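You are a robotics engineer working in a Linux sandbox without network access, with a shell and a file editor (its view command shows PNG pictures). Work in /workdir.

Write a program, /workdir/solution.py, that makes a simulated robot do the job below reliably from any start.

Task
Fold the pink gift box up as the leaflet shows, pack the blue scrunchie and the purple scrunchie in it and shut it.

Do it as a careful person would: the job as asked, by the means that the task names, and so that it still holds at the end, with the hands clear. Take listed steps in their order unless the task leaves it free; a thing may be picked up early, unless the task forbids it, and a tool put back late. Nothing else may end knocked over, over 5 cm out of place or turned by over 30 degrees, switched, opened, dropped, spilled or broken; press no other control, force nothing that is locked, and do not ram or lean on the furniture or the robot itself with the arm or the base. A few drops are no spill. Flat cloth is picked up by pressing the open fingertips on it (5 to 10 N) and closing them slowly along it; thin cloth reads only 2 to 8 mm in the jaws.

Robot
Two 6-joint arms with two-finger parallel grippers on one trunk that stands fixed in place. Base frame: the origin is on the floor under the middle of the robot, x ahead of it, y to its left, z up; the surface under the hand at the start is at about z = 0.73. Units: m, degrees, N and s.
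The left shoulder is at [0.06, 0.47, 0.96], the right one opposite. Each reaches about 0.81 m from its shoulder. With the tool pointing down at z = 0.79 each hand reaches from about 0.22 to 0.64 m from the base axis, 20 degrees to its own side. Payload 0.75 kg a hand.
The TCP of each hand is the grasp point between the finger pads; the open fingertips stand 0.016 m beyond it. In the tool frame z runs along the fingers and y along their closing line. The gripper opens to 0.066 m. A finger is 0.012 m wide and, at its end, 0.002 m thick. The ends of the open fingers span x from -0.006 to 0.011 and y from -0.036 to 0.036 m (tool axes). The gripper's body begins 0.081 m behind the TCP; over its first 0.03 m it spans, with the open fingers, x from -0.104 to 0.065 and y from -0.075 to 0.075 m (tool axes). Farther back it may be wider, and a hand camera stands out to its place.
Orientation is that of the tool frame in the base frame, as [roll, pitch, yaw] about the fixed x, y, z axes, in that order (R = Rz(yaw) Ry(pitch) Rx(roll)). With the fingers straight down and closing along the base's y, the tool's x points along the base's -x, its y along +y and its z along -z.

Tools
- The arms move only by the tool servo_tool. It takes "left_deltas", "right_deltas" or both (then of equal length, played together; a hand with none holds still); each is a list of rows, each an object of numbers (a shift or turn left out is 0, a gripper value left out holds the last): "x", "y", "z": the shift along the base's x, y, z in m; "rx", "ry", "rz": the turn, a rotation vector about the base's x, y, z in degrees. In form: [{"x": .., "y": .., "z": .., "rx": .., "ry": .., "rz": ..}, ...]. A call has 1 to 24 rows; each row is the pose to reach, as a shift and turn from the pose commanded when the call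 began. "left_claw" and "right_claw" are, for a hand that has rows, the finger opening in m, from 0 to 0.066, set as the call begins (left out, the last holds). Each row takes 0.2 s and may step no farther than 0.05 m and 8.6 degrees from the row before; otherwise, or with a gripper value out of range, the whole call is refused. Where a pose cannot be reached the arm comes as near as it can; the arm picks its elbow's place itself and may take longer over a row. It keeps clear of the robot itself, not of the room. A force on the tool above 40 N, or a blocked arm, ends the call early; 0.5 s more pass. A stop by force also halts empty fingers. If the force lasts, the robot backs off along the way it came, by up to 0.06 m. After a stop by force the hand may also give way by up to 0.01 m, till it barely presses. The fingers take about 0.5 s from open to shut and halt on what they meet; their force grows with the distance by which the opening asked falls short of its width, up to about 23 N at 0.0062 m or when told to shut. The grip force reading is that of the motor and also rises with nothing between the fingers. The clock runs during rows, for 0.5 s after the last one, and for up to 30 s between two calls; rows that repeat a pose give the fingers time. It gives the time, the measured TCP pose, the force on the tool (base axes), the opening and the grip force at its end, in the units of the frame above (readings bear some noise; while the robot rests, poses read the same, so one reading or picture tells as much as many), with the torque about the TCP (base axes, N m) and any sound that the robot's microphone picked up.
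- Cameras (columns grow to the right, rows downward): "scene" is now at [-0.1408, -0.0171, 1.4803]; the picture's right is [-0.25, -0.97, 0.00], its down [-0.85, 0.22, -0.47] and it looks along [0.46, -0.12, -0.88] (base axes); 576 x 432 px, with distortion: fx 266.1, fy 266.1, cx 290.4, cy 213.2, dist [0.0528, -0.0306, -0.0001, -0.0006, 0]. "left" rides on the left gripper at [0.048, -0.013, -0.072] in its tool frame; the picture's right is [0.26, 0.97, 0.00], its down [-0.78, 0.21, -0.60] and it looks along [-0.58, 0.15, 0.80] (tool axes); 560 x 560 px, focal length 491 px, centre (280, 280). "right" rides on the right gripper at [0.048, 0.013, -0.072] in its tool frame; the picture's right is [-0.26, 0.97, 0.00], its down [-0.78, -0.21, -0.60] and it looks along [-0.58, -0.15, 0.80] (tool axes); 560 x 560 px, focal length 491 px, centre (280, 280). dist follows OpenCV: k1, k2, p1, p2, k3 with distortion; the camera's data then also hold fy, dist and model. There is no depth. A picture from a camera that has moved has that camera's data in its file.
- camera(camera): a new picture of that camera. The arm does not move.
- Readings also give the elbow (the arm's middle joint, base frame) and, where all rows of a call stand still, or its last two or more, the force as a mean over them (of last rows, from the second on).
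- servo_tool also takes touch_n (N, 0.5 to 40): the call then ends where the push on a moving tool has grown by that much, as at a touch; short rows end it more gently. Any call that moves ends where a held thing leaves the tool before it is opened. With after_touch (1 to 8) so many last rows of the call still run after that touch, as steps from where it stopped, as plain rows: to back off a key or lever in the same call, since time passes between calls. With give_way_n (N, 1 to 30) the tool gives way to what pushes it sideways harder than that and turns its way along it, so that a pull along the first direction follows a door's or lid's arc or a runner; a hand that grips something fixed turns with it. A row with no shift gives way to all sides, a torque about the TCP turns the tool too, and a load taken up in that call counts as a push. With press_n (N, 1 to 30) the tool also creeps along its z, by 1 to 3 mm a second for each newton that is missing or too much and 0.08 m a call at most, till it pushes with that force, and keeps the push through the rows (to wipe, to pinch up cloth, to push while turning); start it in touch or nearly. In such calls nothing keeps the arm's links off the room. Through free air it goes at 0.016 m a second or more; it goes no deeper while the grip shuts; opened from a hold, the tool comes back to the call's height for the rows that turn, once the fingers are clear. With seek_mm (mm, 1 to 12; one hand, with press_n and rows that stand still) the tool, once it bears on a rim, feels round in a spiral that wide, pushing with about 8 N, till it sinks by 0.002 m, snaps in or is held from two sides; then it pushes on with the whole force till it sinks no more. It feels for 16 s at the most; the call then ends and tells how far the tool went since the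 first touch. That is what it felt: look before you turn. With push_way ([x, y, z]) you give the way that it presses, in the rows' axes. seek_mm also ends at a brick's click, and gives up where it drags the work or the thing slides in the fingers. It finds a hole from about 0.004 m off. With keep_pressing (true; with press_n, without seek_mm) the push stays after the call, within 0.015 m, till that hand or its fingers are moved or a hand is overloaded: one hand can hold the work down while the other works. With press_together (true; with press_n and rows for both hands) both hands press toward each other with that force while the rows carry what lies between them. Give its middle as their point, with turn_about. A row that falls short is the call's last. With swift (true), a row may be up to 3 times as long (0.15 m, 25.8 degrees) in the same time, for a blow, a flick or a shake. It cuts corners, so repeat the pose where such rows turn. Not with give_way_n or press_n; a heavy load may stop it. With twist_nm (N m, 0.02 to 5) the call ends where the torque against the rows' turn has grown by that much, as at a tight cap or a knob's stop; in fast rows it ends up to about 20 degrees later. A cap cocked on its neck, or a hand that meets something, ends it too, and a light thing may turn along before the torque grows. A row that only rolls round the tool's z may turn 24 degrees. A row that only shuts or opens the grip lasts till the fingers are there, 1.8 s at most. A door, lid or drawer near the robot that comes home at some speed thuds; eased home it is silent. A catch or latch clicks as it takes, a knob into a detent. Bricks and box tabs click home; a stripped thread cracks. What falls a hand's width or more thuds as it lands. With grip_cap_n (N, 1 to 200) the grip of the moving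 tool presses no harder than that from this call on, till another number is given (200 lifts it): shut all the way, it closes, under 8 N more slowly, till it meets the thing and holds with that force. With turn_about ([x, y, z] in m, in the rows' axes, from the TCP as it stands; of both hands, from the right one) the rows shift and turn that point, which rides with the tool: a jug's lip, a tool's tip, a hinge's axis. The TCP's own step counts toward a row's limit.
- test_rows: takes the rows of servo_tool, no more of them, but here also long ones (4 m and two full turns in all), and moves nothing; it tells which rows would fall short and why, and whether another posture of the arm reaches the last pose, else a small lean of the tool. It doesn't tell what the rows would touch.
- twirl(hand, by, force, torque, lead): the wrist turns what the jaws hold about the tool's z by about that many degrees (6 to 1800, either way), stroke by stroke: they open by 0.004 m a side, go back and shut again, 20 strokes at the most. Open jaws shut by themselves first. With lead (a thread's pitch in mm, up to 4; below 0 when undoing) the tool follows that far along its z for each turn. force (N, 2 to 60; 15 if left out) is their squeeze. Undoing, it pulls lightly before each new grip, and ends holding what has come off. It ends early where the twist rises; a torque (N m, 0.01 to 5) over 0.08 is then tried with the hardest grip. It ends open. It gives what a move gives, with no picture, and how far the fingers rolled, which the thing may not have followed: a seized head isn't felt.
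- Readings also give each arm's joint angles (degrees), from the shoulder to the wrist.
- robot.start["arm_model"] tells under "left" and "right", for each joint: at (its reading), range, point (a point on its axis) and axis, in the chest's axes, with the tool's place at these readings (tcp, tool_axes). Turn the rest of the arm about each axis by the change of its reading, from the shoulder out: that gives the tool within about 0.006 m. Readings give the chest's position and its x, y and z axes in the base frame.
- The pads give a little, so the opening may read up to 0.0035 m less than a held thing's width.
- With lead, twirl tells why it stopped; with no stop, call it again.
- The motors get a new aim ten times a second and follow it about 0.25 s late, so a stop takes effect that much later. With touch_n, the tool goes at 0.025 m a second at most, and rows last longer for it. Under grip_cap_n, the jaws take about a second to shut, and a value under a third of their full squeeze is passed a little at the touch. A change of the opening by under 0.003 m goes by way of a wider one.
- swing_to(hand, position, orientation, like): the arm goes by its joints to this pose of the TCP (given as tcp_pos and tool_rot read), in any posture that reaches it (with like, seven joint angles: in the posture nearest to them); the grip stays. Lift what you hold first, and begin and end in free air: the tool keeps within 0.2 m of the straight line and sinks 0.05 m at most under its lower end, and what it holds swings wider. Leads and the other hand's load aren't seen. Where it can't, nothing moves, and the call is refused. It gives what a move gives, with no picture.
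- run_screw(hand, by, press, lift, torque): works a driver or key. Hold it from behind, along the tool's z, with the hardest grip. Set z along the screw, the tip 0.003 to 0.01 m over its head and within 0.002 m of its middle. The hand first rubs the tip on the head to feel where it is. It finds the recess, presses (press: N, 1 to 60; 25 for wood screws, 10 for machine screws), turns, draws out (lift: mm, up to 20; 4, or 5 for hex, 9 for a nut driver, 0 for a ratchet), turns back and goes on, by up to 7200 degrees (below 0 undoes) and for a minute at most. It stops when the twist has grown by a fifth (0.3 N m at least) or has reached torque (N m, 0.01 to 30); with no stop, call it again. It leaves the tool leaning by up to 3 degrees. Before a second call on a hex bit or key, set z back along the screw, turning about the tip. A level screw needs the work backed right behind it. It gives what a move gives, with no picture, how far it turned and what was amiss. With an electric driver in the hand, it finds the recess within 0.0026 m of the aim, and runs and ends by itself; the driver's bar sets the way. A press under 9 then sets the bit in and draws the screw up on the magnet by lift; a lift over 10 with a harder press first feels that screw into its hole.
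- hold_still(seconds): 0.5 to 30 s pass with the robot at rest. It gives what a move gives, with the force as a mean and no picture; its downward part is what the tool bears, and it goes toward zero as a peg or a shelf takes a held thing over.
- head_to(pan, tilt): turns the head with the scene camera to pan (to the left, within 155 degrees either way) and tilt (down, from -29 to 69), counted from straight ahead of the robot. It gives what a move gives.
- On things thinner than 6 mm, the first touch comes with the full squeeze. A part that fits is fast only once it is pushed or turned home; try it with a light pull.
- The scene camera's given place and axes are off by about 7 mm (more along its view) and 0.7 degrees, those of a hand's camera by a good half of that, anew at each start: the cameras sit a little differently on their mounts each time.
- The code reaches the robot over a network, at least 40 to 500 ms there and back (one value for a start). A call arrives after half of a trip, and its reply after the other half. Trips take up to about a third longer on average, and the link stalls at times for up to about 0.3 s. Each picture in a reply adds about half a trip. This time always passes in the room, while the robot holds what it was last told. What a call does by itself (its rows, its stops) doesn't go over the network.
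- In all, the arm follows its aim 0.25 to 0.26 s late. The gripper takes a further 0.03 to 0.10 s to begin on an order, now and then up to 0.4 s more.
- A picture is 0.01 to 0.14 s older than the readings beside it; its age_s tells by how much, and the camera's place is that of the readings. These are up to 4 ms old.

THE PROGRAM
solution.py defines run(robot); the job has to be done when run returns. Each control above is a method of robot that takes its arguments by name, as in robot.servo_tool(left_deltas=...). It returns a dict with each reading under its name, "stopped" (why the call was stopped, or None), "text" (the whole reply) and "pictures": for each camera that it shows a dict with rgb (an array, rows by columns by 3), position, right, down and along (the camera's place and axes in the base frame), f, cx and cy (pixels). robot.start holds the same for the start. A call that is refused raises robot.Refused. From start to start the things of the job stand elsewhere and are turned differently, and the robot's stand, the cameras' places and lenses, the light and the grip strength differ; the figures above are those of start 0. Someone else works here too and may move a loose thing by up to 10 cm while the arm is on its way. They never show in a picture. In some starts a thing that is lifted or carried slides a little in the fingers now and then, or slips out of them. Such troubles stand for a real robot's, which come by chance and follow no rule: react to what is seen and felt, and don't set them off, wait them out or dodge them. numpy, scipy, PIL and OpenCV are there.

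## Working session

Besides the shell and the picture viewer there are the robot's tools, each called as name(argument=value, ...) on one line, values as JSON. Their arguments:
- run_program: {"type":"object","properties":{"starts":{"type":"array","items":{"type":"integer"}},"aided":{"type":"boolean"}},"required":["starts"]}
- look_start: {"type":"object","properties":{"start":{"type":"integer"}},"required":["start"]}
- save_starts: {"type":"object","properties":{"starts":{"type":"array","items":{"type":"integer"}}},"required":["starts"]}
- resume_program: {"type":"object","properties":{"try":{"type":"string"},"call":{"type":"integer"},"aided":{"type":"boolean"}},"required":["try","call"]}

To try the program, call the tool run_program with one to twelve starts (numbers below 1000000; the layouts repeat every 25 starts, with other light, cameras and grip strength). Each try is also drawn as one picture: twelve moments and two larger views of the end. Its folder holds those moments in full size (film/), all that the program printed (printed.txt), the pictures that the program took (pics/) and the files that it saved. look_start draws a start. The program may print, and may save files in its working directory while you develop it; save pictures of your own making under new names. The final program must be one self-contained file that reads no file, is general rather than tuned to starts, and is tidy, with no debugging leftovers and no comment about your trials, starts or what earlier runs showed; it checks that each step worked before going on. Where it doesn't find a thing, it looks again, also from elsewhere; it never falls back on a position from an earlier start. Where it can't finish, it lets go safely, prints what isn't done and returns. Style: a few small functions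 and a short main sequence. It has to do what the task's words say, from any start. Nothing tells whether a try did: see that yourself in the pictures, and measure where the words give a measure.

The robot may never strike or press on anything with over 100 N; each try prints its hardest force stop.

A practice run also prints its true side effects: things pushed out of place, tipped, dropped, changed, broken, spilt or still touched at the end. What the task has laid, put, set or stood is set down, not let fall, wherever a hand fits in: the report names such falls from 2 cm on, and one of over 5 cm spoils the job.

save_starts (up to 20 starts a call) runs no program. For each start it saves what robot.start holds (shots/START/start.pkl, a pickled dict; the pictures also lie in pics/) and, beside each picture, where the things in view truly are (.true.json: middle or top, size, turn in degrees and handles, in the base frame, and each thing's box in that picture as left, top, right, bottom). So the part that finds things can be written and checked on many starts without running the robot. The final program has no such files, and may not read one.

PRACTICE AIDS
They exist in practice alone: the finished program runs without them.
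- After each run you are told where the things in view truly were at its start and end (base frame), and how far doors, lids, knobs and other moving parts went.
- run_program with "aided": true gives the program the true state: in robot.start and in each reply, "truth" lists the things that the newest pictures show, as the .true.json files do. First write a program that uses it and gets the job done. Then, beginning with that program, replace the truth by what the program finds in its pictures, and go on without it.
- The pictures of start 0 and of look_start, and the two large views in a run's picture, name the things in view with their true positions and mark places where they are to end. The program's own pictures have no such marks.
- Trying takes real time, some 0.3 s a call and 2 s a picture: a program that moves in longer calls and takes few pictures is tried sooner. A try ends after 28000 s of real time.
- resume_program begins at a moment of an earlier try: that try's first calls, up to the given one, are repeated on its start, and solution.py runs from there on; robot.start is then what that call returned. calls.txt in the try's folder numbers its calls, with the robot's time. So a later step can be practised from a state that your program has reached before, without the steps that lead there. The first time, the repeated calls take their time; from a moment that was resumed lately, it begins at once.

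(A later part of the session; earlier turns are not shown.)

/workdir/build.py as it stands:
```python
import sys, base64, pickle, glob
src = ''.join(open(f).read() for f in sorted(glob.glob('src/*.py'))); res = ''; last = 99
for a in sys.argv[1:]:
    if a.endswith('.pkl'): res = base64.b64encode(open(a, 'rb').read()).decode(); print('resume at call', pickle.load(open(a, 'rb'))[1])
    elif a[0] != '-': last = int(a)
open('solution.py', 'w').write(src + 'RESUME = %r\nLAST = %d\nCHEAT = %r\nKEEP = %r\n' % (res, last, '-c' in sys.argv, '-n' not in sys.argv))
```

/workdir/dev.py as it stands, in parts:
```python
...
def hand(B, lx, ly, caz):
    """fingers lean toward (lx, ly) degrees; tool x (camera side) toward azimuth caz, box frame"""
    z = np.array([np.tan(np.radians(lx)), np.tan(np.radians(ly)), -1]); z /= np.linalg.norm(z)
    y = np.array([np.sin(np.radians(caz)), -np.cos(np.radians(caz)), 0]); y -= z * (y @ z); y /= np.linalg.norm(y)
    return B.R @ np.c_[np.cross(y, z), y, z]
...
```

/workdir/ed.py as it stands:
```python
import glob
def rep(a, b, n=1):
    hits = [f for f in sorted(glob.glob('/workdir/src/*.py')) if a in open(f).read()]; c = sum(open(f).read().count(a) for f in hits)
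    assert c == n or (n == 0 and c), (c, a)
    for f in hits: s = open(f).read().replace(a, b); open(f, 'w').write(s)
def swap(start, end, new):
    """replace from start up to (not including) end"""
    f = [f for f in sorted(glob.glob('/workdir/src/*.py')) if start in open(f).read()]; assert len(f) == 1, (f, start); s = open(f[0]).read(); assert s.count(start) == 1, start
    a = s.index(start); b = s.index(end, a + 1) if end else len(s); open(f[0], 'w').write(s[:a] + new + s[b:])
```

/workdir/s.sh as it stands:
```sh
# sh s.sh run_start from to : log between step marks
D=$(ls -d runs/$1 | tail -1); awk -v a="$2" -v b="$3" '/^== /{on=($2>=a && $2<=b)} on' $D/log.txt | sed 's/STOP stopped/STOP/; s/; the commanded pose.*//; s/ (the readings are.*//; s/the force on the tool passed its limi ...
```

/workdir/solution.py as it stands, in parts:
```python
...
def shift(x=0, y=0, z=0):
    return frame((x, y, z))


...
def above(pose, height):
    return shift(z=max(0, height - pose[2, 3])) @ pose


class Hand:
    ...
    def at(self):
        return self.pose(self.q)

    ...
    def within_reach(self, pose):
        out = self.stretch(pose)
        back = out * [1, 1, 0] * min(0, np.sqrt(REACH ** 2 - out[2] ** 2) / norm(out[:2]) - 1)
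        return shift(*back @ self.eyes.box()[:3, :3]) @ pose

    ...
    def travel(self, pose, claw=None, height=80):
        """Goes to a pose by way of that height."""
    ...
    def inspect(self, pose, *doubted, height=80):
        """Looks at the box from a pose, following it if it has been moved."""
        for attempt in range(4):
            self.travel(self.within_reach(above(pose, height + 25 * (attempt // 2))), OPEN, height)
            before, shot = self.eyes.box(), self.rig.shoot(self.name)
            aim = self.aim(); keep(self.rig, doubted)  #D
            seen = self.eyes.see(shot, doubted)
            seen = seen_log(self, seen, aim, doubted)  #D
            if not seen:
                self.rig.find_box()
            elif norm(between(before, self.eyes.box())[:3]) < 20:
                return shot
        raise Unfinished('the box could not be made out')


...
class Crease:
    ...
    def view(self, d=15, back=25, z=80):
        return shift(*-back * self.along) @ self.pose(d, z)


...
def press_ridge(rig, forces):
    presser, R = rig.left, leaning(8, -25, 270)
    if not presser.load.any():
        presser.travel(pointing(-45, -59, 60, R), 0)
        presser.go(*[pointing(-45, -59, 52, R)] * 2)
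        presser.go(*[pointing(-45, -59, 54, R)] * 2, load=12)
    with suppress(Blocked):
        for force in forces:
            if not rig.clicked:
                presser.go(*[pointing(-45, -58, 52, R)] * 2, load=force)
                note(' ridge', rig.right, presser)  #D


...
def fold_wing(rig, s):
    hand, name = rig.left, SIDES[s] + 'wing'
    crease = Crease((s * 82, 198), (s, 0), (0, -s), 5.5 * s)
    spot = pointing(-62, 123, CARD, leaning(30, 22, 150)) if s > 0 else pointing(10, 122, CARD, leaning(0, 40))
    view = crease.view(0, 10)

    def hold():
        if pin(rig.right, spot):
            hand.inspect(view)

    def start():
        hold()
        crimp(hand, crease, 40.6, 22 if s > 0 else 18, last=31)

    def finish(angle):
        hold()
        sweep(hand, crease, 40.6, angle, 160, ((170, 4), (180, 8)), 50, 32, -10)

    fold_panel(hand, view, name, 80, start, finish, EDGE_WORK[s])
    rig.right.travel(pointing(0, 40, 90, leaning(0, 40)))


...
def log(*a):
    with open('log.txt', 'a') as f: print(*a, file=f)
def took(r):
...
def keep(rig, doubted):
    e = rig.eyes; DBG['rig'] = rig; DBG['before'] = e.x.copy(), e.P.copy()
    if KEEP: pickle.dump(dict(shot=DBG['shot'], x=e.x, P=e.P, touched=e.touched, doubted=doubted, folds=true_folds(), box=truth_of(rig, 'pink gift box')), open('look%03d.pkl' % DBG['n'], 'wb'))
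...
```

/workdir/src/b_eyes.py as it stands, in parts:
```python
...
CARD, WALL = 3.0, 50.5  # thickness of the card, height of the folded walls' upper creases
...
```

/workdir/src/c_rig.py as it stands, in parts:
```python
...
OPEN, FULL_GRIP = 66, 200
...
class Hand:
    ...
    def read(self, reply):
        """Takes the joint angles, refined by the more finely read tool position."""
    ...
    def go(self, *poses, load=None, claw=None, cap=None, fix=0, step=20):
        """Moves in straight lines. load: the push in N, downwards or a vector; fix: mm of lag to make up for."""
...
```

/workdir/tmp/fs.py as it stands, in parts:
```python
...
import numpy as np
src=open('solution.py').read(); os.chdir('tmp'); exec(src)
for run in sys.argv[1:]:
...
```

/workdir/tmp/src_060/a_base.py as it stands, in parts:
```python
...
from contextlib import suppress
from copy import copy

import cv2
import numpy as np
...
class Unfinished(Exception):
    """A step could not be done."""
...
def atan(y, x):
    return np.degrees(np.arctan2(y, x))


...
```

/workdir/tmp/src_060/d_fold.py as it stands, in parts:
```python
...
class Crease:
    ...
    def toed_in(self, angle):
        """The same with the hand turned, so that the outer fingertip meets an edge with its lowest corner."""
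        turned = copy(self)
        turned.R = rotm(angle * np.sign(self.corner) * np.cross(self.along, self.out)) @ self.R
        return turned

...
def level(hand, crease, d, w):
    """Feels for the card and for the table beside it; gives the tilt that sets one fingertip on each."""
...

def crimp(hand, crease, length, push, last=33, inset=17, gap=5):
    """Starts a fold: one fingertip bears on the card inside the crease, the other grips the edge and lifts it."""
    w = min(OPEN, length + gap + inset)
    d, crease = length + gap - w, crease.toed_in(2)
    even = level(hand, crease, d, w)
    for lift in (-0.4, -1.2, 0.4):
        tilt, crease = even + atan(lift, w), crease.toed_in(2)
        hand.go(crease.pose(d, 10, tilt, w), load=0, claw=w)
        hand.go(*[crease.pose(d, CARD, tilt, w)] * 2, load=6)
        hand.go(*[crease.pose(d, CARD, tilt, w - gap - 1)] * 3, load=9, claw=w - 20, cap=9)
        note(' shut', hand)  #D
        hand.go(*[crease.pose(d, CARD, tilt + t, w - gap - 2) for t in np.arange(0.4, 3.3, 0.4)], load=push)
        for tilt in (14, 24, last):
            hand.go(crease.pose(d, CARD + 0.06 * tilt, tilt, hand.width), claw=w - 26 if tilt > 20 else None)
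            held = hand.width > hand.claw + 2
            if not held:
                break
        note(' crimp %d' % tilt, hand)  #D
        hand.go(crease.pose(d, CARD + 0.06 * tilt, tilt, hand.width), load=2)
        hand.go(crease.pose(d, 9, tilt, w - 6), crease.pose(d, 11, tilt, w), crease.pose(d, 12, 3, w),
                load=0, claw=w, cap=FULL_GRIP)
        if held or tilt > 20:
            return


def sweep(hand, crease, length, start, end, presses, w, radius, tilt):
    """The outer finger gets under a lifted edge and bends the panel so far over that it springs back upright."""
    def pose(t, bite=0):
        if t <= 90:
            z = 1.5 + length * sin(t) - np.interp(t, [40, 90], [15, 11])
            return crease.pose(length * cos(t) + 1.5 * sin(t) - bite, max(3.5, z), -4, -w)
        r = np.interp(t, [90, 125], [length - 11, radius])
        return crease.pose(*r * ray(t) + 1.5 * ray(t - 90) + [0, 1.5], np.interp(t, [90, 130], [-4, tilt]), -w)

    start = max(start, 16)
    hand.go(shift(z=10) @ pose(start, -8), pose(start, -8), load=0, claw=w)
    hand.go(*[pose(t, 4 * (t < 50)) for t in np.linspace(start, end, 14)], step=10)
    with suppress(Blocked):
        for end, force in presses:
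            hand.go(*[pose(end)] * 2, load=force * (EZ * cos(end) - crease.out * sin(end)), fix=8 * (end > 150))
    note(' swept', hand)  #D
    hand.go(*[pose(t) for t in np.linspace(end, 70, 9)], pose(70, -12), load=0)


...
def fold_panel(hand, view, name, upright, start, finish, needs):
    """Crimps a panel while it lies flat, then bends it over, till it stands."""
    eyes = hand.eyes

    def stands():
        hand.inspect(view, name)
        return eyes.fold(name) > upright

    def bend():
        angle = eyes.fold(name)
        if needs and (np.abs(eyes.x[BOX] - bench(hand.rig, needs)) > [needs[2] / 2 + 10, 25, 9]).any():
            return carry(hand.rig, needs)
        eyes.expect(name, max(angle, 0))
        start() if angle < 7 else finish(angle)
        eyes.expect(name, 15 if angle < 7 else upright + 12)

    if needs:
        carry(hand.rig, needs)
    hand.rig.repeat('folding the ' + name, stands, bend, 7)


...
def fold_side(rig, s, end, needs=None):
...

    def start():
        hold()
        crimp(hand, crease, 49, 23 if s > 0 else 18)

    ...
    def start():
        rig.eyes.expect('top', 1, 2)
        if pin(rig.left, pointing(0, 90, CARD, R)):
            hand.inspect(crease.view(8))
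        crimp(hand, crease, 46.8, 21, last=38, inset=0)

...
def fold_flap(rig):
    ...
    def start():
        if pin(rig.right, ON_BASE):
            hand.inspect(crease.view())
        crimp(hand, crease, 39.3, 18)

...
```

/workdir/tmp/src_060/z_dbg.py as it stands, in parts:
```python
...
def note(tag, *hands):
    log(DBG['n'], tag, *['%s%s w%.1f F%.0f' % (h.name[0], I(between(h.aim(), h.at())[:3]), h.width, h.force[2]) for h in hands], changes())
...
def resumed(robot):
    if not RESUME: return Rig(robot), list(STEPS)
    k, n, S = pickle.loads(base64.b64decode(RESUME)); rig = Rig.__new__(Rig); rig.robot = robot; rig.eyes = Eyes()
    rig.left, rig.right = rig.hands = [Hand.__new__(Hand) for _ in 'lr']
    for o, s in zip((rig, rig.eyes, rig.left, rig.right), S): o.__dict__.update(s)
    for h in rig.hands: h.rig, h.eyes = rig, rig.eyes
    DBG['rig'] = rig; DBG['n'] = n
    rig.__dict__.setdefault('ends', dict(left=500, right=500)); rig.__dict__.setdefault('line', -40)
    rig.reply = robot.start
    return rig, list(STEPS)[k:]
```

```bash
cd /workdir; for d in runs/060_*; do echo "${d#runs/060_}: $(awk '/^== /{s=$2} /crimp/{w=""; for(i=1;i<=NF;i++) if($i ~ /^w[0-9]/) w=substr($i,2); printf "%s:%s/%.0f ", s, $3, w}' $d/log.txt)"; done; sh s.sh 060_start82 10 10 | cut -c1-120| grep -v tuck
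```

```text
start78: 
start82: 2:33/53 2:33/42 4:38/26 4:38/44 6:31/46 6:31/50 7:33/33 7:14/42 7:24/35 
start83: 2:33/39 2:33/40 4:38/44 6:14/42 6:31/47 6:31/49 7:24/34 7:24/35 7:14/42 7:24/35 
start84: 2:33/55 2:33/53 4:38/45 6:31/48 6:31/51 7:24/36 
start85: 2:33/53 2:33/53 4:38/42 6:31/50 6:31/51 7:33/35 
start86: 2:14/45 2:33/51 2:33/41 4:38/44 6:31/46 6:31/50 7:33/48 
start88: 2:33/53 2:33/55 4:38/44 6:31/47 6:31/51 7:33/48 
start90: 2:33/54 2:33/53 4:38/44 6:31/48 6:31/49 7:33/36 
start93: 2:33/54 2:33/54 4:38/44 6:31/48 6:31/51 7:33/48 
start95: 2:33/39 2:33/40 4:38/43 6:31/48 6:31/50 7:14/42 7:14/41 7:33/49 
start97: 2:33/42 2:33/55 4:38/44 6:31/51 6:31/50 7:33/46 
start99: 2:24/41 2:33/51 2:33/40 4:24/25 4:38/44 6:31/48 6:31/49 7:14/41 7:33/34 
== 10 the lid call 609
612 look r [95 14 0] j[-0 -1 -1] [367 -49 -0] err[3 1 -0] 
drag right -1 9
615  pinch r[-1 -1 -0] w2.0 F4 
620 look r [103 14 0] j[-1 -1 0] [381 -39 -0] err[3 1 -0] nbe:86/93 
622 look l [59 1 0] j[-1 1 -1] [381 -39 -0] err[3 1 -0] back:31/33 nbe:86/93 
624 look r [93 0 0] j[0 -1 0] [381 -39 -0] err[3 1 -0] nbe:86/93 
628 pin r[3 -0 2] w0.0 F16 
633  over l[2 -1 2] w44.0 F7 r[2 1 2] w0.0 F13 back=91 lid=46
650  pressed l[2 -2 1] w43.5 F4 r[-2 -4 -6] w0.0 F6 lid=93 flap=88
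657 look r [121 0 0] j[-0 2 -0] [381 -40 -0] err[2 3 -0] back:88/88 lid:92/93 back=88 nbe=91
661 END 
```

```bash
cd /workdir; cat > tmp/e3.py <<'E'
from ed import *
swap('def crimp(', 'def sweep(', '''GRIPS = ((2, 13, -0.4), (5, 15, -0.4), (0, 15, -1.2), (4, 9, -0.4), (8, 13, 0.4))  # toe-in, squeeze, outer tip's height


def crimp(hand, crease, grips, length, push, last=33, inset=17, gap=5):
    """Starts a fold: one fingertip bears on the card inside the crease, the other grips the edge and lifts it."""
    w = min(OPEN, length + gap + inset)
    d = length + gap - w
    even = level(hand, crease, d, w)
    for toe, squeeze, lift in islice(grips, 3):
        tilt, pose = even + atan(lift, w), crease.toed_in(toe).pose
        hand.go(pose(d, 10, tilt, w), load=0, claw=w)
        hand.go(*[pose(d, CARD, tilt, w)] * 2, load=6)
        hand.go(*[pose(d, CARD, tilt, w - gap - 1)] * 3, load=9, claw=w - 20, cap=9)
        note(' shut', hand)  #D
        hand.go(*[pose(d, CARD, tilt + t, w - gap - 2) for t in np.arange(0.4, 3.3, 0.4)], load=push)
        for tilt in (14, 24, last):
            hand.go(pose(d, CARD + 0.06 * tilt, tilt, hand.width), claw=w - 26 if tilt > 20 else None, cap=squeeze)
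            held = hand.width > hand.claw + 2
            if not held:
                break
        note(' crimp %d' % tilt, hand)  #D
        hand.go(pose(d, CARD + 0.06 * tilt, tilt, hand.width), load=2)
        hand.go(pose(d, 9, tilt, w - 6), pose(d, 11, tilt, w), pose(d, 12, 3, w), load=0, claw=w, cap=FULL_GRIP)
        if held or tilt > 20:
            return


''')
rep('from copy import copy\n', 'from copy import copy\nfrom itertools import cycle, islice\n')
rep('''    eyes = hand.eyes

    def stands():''', '''    eyes, grips = hand.eyes, cycle(GRIPS)

    def stands():''')
rep('start() if angle < 7', 'start(grips) if angle < 7')
rep('    def start():', '    def start(grips):', 4)
rep('crimp(hand, crease, 4', 'crimp(hand, crease, grips, 4', 3)
rep('crimp(hand, crease, 39', 'crimp(hand, crease, grips, 39')
E
PYTHONPATH=. python3 tmp/e3.py; cat > src/y_exp.py <<'E'
GRIPS = ((2, 13, -0.4),)
def sweep(*a, **k): raise Unfinished('exp')
shove = sweep
E
cat >> src/z_dbg.py <<'E'
E
python3 - <<'E'
s = open('/workdir/src/z_dbg.py').read()
s = s.replace("    rig.reply = robot.start\n", "    rig.reply = robot.start\n")
E
python3 build.py runs/060_start83/mark7.pkl -n
```

```text
resume at call 397
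```

resume_program(try="060_start83", call=397, aided=true)

```text
start 83: the program ran to its end; ended at 761 s after 54 calls; force stops 0; side effects: none; picture: runs/064_start83/film.png
truly, at the start (base frame, m): pink gift box middle [0.424, -0.109, 0.731], turned -8.0 degrees; blue scrunchie middle [0.604, 0.128, 0.739], turned 148.0 degrees; pink gift box inside top [0.424, -0.108, 0.733], turned -8.0 degrees; purple scrunchie middle [0.496, -0.373, 0.739], turned 30.0 degrees; pink gift box left lid wing middle [0.35, 0.079, 0.731], turned to 0.0 degrees (shut 90.0, open 0.0); pink gift box left back ear middle [0.327, -0.006, 0.731], turned to 0.0 degrees (shut 90.0, open 0.0); pink gift box lid middle [0.449, 0.061, 0.731], turned to -0.0 degrees (shut 90.0, open 0.0); pink gift box inner wall middle [0.402, -0.252, 0.731], turned to -0.0 degrees (shut 90.0, open 0.0); pink gift box lid flap middle [0.461, 0.139, 0.731], turned to 0.0 degrees (shut 90.0, open 0.0); pink gift box back wall middle [0.437, -0.021, 0.731], turned to -0.0 degrees (shut 90.0, open 0.0); pink gift box wall top middle [0.406, -0.225, 0.731], turned to -0.0 degrees (shut 90.0, open 0.0); pink gift box left side middle [0.314, -0.093, 0.731], turned to -0.0 degrees (shut 90.0, open 0.0); pink gift box right front ear middle [0.52, -0.215, 0.731], turned to -0.0 degrees (shut 90.0, open 0.0); pink gift box front wall middle [0.41, -0.197, 0.731], turned to -0.0 degrees (shut 90.0, open 0.0); pink gift box right lid wing middle [0.548, 0.049, 0.731], turned to 0.0 degrees (shut 90.0, open 0.0); pink gift box right back ear middle [0.546, -0.038, 0.731], turned to 0.0 degrees (shut 90.0, open 0.0)
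truly, at the end (base frame, m): pink gift box middle [0.376, -0.041, 0.732], turned 0.0 degrees; blue scrunchie middle [0.604, 0.128, 0.739], turned 148.0 degrees; pink gift box inside top [0.376, -0.039, 0.733], turned 0.0 degrees; purple scrunchie middle [0.496, -0.373, 0.739], turned 30.0 degrees; blue shorts middle [0.401, 0.521, 0.748], its own corners (two of the hem, then the upper outer ends) [[0.413, 0.638, 0.76], [0.401, 0.49, 0.731], [0.39, 0.564, 0.732], [0.453, 0.592, 0.766]], the middle of its top edge [0.447, 0.614, 0.732], 30% lying open; pink gift box lid flap middle [0.378, 0.21, 0.736], turned to 14.4 degrees (shut 90.0, open 0.0); pink gift box left lid wing middle [0.297, 0.135, 0.75], turned to 93.4 degrees (shut 90.0, open 0.0); pink gift box wall top middle [0.376, -0.102, 0.781], turned to 78.5 degrees (shut 90.0, open 0.0); pink gift box lid middle [0.378, 0.132, 0.731], turned to 0.3 degrees (shut 90.0, open 0.0); pink gift box inner wall middle [0.376, -0.098, 0.758], turned to 100.5 degrees (shut 90.0, open 0.0); pink gift box right lid wing middle [0.459, 0.134, 0.75], turned to 93.6 degrees (shut 90.0, open 0.0); pink gift box left side middle [0.29, -0.04, 0.756], turned to 89.3 degrees (shut 90.0, open 0.0); pink gift box back wall middle [0.377, 0.048, 0.732], turned to -0.4 degrees (shut 90.0, open 0.0); pink gift box left back ear middle [0.317, 0.019, 0.756], turned to 93.7 degrees (shut 90.0, open 0.0); folded blue shorts middle [0.649, 0.523, 0.753], turned -89.0 degrees; folded blue shorts middle [0.638, 0.512, 0.737], turned -91.0 degrees
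truly, parts that move: pink gift box left lid wing turns from 90 (shut) to 0 (open) degrees: 0 at the start, 0 to 172 on the way, 93.4 at the end; pink gift box left back ear turns from 90 (shut) to 0 (open) degrees: 0 at the start, -77.2 to 172 on the way, 93.7 at the end; pink gift box lid turns from 90 (shut) to 0 (open) degrees: -0 at the start, -0.2 to 0.3 on the way, 0.3 at the end; pink gift box inner wall turns from 90 (shut) to 0 (open) degrees: -0 at the start, -0 to 154.8 on the way, 100.5 at the end; pink gift box lid flap turns from 90 (shut) to 0 (open) degrees: 0 at the start, 0 to 39.3 on the way, 14.4 at the end; pink gift box back wall turns from 90 (shut) to 0 (open) degrees: -0 at the start, -1 to 0.4 on the way, -0.4 at the end; pink gift box wall top turns from 90 (shut) to 0 (open) degrees: -0 at the start, -0.1 to 82.9 on the way, 78.5 at the end; pink gift box left side turns from 90 (shut) to 0 (open) degrees: -0 at the start, -0 to 160.8 on the way, 89.3 at the end
Stopped (Unfinished: exp). Not done: the flap, the back wall, the scrunchies, the lid.
```

```bash
cd /workdir; D=$(ls -d runs/* | tail -1); echo $D; grep "crimp\|shut\|flap\|UNF" $D/log.txt | cut -c1-140
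```

```text
runs/064_start83
== 7 the flap call 397
410 look l [57 0 1] jump [1 1 0] sd1.3 [384 -40 0] err[8 -2 0] flap:-1/0 
425  shut l[1 1 0] w54.0 F10 
429  crimp 33 l[2 13 -1] w39.6 F22 flap=39
434 look l [58 0 0] jump [-2 1 -0] sd2.1 [382 -40 -0] err[5 -1 -0] flap:14/14 flap=14
UNFINISHED Unfinished('exp') the flap
```

```bash
cd /workdir; rm src/y_exp.py; PYTHONPATH=. python3 - <<'E'
from ed import *
rep("GRIPS = ((2, 13, -0.4), (5, 15, -0.4), (0, 15, -1.2), (4, 9, -0.4), (8, 13, 0.4))", "GRIPS = ((2, 11, -0.4), (5, 14, -0.4), (0, 14, -1.2), (4, 9, -0.4), (8, 12, 0.4))")
E
sed -i "s/    rig.reply = robot.start/    rig.reply = robot.start/" src/z_dbg.py; python3 build.py runs/056_start56/mark6.pkl 7 -n; python3 tmp/rl.py 060_start90 420 2>&1 | tail -3; sh s.sh 060_start90 6 6 | tail -6
```

```text
resume at call 308
420 False (25, 19, 0) [399.6 -44.3   0.1] {'near back ear': (86, 86, 96), 'near wing': (92, 92, 95), 'far back ear': (88, 88, 96)}
407  crimp 31 l[-3 -0 -1] w49.1 F18 nw=47
412 look l [50 0 0] j[-4 0 -0] [400 -44 0] err[-4 -2 0] nbe:86/96 nw:20/22 fbe:88/96 nw=22
416  swept l[-0 -1 4] w50.7 F18 nw=172
420 BADLOOK l [25 19 0] j[0 -0 -0] [400 -44 0] err[-4 -2 0] nbe:86/96 nw:92/95 fbe:88/96 nw=95
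search True (281, 0, 0) [401.2 -46.6   0.4]
423 look l [40 4 1] j[-4 -0 0] [413 -42 3] err[9 -0 3] nbe:86/96 nw:94/95 fbe:88/96 
```

View /workdir/tmp/ov.png

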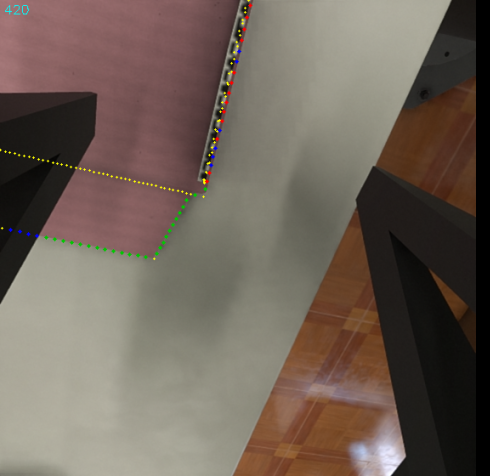

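resume_program(try="056_start56", call=308, aided=true)

```text
start 56: the program ran to its end; ended at 820 s after 142 calls; force stops 0; side effects: none; picture: runs/065_start56/film.png
truly, at the start (base frame, m): pink gift box middle [0.414, 0.01, 0.731], turned -24.0 degrees; blue scrunchie middle [0.428, 0.401, 0.739], turned -90.0 degrees; pink gift box inside top [0.415, 0.011, 0.733], turned -24.0 degrees; purple scrunchie middle [0.545, -0.28, 0.739], turned -51.0 degrees; pink gift box left lid wing middle [0.393, 0.21, 0.731], turned to 0.0 degrees (shut 90.0, open 0.0); pink gift box left back ear middle [0.348, 0.135, 0.731], turned to 0.0 degrees (shut 90.0, open 0.0); pink gift box inner wall middle [0.356, -0.122, 0.731], turned to -0.0 degrees (shut 90.0, open 0.0); pink gift box wall top middle [0.367, -0.097, 0.731], turned to -0.0 degrees (shut 90.0, open 0.0); pink gift box front wall middle [0.378, -0.072, 0.731], turned to -0.0 degrees (shut 90.0, open 0.0); pink gift box lid middle [0.484, 0.167, 0.731], turned to -0.0 degrees (shut 90.0, open 0.0); pink gift box back wall middle [0.45, 0.091, 0.731], turned to -0.0 degrees (shut 90.0, open 0.0); pink gift box left front ear middle [0.276, -0.028, 0.731], turned to -0.0 degrees (shut 90.0, open 0.0); pink gift box lid flap middle [0.516, 0.239, 0.731], turned to 0.0 degrees (shut 90.0, open 0.0); pink gift box left side middle [0.312, 0.055, 0.731], turned to -0.0 degrees (shut 90.0, open 0.0); pink gift box right front ear middle [0.479, -0.118, 0.731], turned to -0.0 degrees (shut 90.0, open 0.0); pink gift box right side middle [0.516, -0.035, 0.731], turned to -0.0 degrees (shut 90.0, open 0.0)
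truly, at the end (base frame, m): pink gift box middle [0.38, -0.042, 0.732], turned 0.0 degrees; blue scrunchie middle [0.428, 0.401, 0.739], turned -90.0 degrees; pink gift box inside top [0.38, -0.04, 0.733], turned 0.0 degrees; purple scrunchie middle [0.545, -0.28, 0.739], turned -51.0 degrees; pink gift box lid flap middle [0.382, 0.195, 0.751], turned to 74.4 degrees (shut 90.0, open 0.0); blue shorts middle [0.401, 0.621, 0.748], its own corners (two of the hem, then the upper outer ends) [[0.413, 0.738, 0.76], [0.401, 0.59, 0.731], [0.39, 0.664, 0.732], [0.453, 0.692, 0.766]], the middle of its top edge [0.447, 0.714, 0.732], 30% lying open; pink gift box left lid wing middle [0.301, 0.134, 0.75], turned to 94.6 degrees (shut 90.0, open 0.0); pink gift box wall top middle [0.38, -0.103, 0.781], turned to 81.0 degrees (shut 90.0, open 0.0); pink gift box lid middle [0.382, 0.13, 0.731], turned to 0.1 degrees (shut 90.0, open 0.0); pink gift box front wall middle [0.38, -0.106, 0.756], turned to 89.5 degrees (shut 90.0, open 0.0); pink gift box inner wall middle [0.38, -0.099, 0.757], turned to 98.0 degrees (shut 90.0, open 0.0); pink gift box right lid wing middle [0.462, 0.133, 0.75], turned to 93.9 degrees (shut 90.0, open 0.0); pink gift box left side middle [0.294, -0.041, 0.756], turned to 89.7 degrees (shut 90.0, open 0.0); pink gift box back wall middle [0.381, 0.047, 0.732], turned to -0.1 degrees (shut 90.0, open 0.0); pink gift box left back ear middle [0.322, 0.018, 0.756], turned to 93.7 degrees (shut 90.0, open 0.0); pink gift box right side middle [0.466, -0.042, 0.756], turned to 91.5 degrees (shut 90.0, open 0.0)
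truly, parts that move: pink gift box left lid wing turns from 90 (shut) to 0 (open) degrees: 0 at the start, 0 to 172 on the way, 94.6 at the end; pink gift box left back ear turns from 90 (shut) to 0 (open) degrees: 0 at the start, 0 to 93.9 on the way, 93.7 at the end; pink gift box inner wall turns from 90 (shut) to 0 (open) degrees: -0 at the start, -0 to 98 on the way, 98 at the end; pink gift box wall top turns from 90 (shut) to 0 (open) degrees: -0 at the start, -0 to 81.6 on the way, 81 at the end; pink gift box front wall turns from 90 (shut) to 0 (open) degrees: -0 at the start, -0 to 89.5 on the way, 89.5 at the end; pink gift box lid turns from 90 (shut) to 0 (open) degrees: -0 at the start, -0.1 to 0.2 on the way, 0.1 at the end; pink gift box back wall turns from 90 (shut) to 0 (open) degrees: -0 at the start, -0.3 to 0.3 on the way, -0.1 at the end; pink gift box left front ear turns from 90 (shut) to 0 (open) degrees: -0 at the start, -0 to 89.6 on the way, 89.6 at the end
```

```bash
cd /workdir; D=$(ls -d runs/* | tail -1); echo $D; grep "crimp\|shut\|UNF\|swept\|shoved" $D/log.txt | cut -c1-140
```

```text
runs/065_start56
326  shut l[1 -0 0] w56.6 F12 
330  crimp 31 l[5 6 -2] w42.1 F5 fw=39
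339  swept l[1 -0 4] w49.9 F15 fw=172
373  shut l[-2 -0 -0] w54.2 F14 
377  crimp 31 l[-6 -1 -1] w48.0 F18 nw=45
386  swept l[-1 0 4] w51.1 F22 nw=172
420  shut l[-1 2 0] w52.3 F11 
424  crimp 33 l[0 4 -1] w46.8 F17 flap=46
438  shoved l[2 1 1] w0.0 F8 flap=145
```

```bash
cd /workdir; cat > tmp/e4.py <<'E'
from ed import *
rep("    view = crease.view(0, 10)\n", "    view = crease.view(-12, 10)\n")
rep('''        for attempt in range(4):
            self.travel(self.within_reach(above(pose, height + 25 * (attempt // 2))), OPEN, height)
''', '''        for x, z in ((0, 0), (10, 0), (-10, 25), (0, 25)):
            self.travel(self.within_reach(above(shift(x=x) @ pose, height + z)), OPEN, height)
''')
rep("            if not rig.clicked:\n                presser.go", "            if not rig.clicked and presser.at()[2, 3] > 38:\n                presser.go")
E
PYTHONPATH=. python3 tmp/e4.py; cat > final.py <<'E'
import glob, re, sys
lines = []
for f in sorted(glob.glob('src/[a-e]_*.py')):
    for l in open(f).read().split('\n')[:-1]:
        if l.rstrip().endswith('#D'): continue
        lines.append(l.replace('#R ', ''))
text = '\n'.join(lines).rstrip('\n') + '\n'
text = re.sub(r'\n{4,}', '\n\n\n', text)
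open(sys.argv[1] if len(sys.argv) > 1 else 'solution.py', 'w').write(text)
compile(text, 'solution.py', 'exec')
print(len(text.split('\n')), 'lines; long:', [(i + 1, len(l)) for i, l in enumerate(text.split('\n')) if len(l) > 120])
print([w for w in ('log(', 'note(', 'DBG', 'truth', 'keep(', 'took(', 'open(', 'pickle', '#D') if w in text])
E
python3 final.py tmp/final.py; python3 -m pyflakes tmp/final.py 2>&1 | head; awk 'length>120{print NR": "$0}' tmp/final.py; cat mk.sh; sh mk.sh 10 0 19 2>&1 | tail -20
```

```text
1606 lines; long: [(409, 128), (570, 121), (626, 123), (752, 121), (1169, 127), (1423, 127), (1425, 124), (1479, 129), (1589, 121)]
['log(']
python3.13: No module named pyflakes
409:         good = sample(shot.pink, pixels - reach) & (sample(shot.table, pixels + reach) | sample(shot.table, pixels + 2 * reach))
570:         return inv(self.eyes.box()) @ shift(z=self.bias) @ tcp(self.name, q + self.eyes.errors(self.name)) @ shift(z=TIP)
626:             path += [self.solve(frame(A[:3, 3] + d[:3] * k / n, rotm(d[3:] * k / n) @ A[:3, :3])) for k in range(1, n + 1)]
752:             arguments[hand.real + '_deltas'] = [dict(zip(('x', 'y', 'z', 'rx', 'ry', 'rz'), d.tolist())) for d in deltas]
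1169:         for name, angle, spread in (('front', front, 4), ('top', 83 if locked else 52, 4), ('inner', 97 if locked else 60, 8)):
1423:         return 5 * strain + max(0, overhang) + 2 * max(0, 55 - card.query(body)[0].min()) + abs(lean - 20) / 4 + abs(turn) / 10
1425:     turn, lean = min(((turn, lean) for turn in range(-90, 91, 15) for lean in range(0, 51, 10)), key=lambda way: cost(*way))
1479:     spots = places[(room[0] > 50) & (room[1] > 125) & (places[..., 0] > 290) & (norm(places - SHOULDER[name][:2], axis=2) < 620)]
1589:          'the inner wall': fold_inner_wall, 'the front wall': fold_front, 'the wings': fold_wings, 'the flap': fold_flap,
# mock: sh mk.sh LAST layouts...
L=$1; shift; cat src/*.py > tmp/msol.py; printf "RESUME = ''\nLAST = $L\nCHEAT = False\nKEEP = False\n" >> tmp/msol.py
echo "$@" | tr ' ' '\n' | xargs -P 2 -I{} sh -c 'python3 mock2.py {} > tmp/mk{}.txt 2>&1'
for k in "$@"; do cat tmp/mk$k.txt; done | awk '/RACK/ || !/shove:|lift_front|REACH [a-z]* -57[0-4]/'  | cut -c1-220
layout 0 552 calls [' left [563. 213.] 15 10 4', ' left [563. 213.] 15 10 4', ' right [ 506. -358.] -45 20 4', ' right [ 506. -358.] -45 20 4']
   shut_lid/10 | box left rail 1  close:1420>tuck_flap:1372
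   shut_lid/10 | box left cube 5  close:1419>fold_lid_over:1358
   shut_lid/10 | box left block 6  close:1420>tuck_flap:1372
layout 19 564 calls [' left [393. 177.] 0 10 2', ' left [393. 177.] 0 10 2', ' left [516 260] 75 40 14', ' right [ 531. -397.] 0 20 0', ' right [ 531. -397.] 0 20 0', ' left [517.2 261.5] 45 20 54', ' left [517.2 261.5] 
   fold_side/2 | joints left 0 [-39.  31. 114.  43.  13.   4.] start:1040>crimp:888
   fold_flap/7 | RACK 6 block finish:1267>travel:661
   fold_back/8 | RACK 10 block fold:1327>raise_back:1312
   pack/9 | RACK 2 rail put_in:1560>pick:1479
   shut_lid/10 | RACK 9 block close:1419>fold_lid_over:1350
   shut_lid/10 | box right rail 1  close:1420>tuck_flap:1372
   shut_lid/10 | box right cube 5  close:1419>fold_lid_over:1358
   shut_lid/10 | box right block 6  close:1420>tuck_flap:1372
```

```bash
cd /workdir && wc -l src/*.py && cat final.py && awk 'length>120 {print FILENAME": "FNR": "length}' src/*.py
```

```text
  141 src/a_base.py
  376 src/b_eyes.py
  299 src/c_rig.py
  609 src/d_fold.py
  229 src/e_job.py
   63 src/z_dbg.py
 1717 total
import glob, re, sys
lines = []
for f in sorted(glob.glob('src/[a-e]_*.py')):
    for l in open(f).read().split('\n')[:-1]:
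        if l.rstrip().endswith('#D'): continue
        lines.append(l.replace('#R ', ''))
text = '\n'.join(lines).rstrip('\n') + '\n'
text = re.sub(r'\n{4,}', '\n\n\n', text)
open(sys.argv[1] if len(sys.argv) > 1 else 'solution.py', 'w').write(text)
compile(text, 'solution.py', 'exec')
print(len(text.split('\n')), 'lines; long:', [(i + 1, len(l)) for i, l in enumerate(text.split('\n')) if len(l) > 120])
print([w for w in ('log(', 'note(', 'DBG', 'truth', 'keep(', 'took(', 'open(', 'pickle', '#D') if w in text])
src/b_eyes.py: 268: 128
src/c_rig.py: 56: 121
src/c_rig.py: 113: 123
src/c_rig.py: 247: 121
src/d_fold.py: 381: 127
src/e_job.py: 33: 127
src/e_job.py: 35: 124
src/e_job.py: 93: 129
src/e_job.py: 207: 121
src/z_dbg.py: 6: 128
src/z_dbg.py: 17: 149
src/z_dbg.py: 22: 174
src/z_dbg.py: 26: 166
src/z_dbg.py: 36: 139
src/z_dbg.py: 39: 148
src/z_dbg.py: 40: 139
src/z_dbg.py: 41: 248
src/z_dbg.py: 49: 193
src/z_dbg.py: 50: 139
src/z_dbg.py: 53: 135
```

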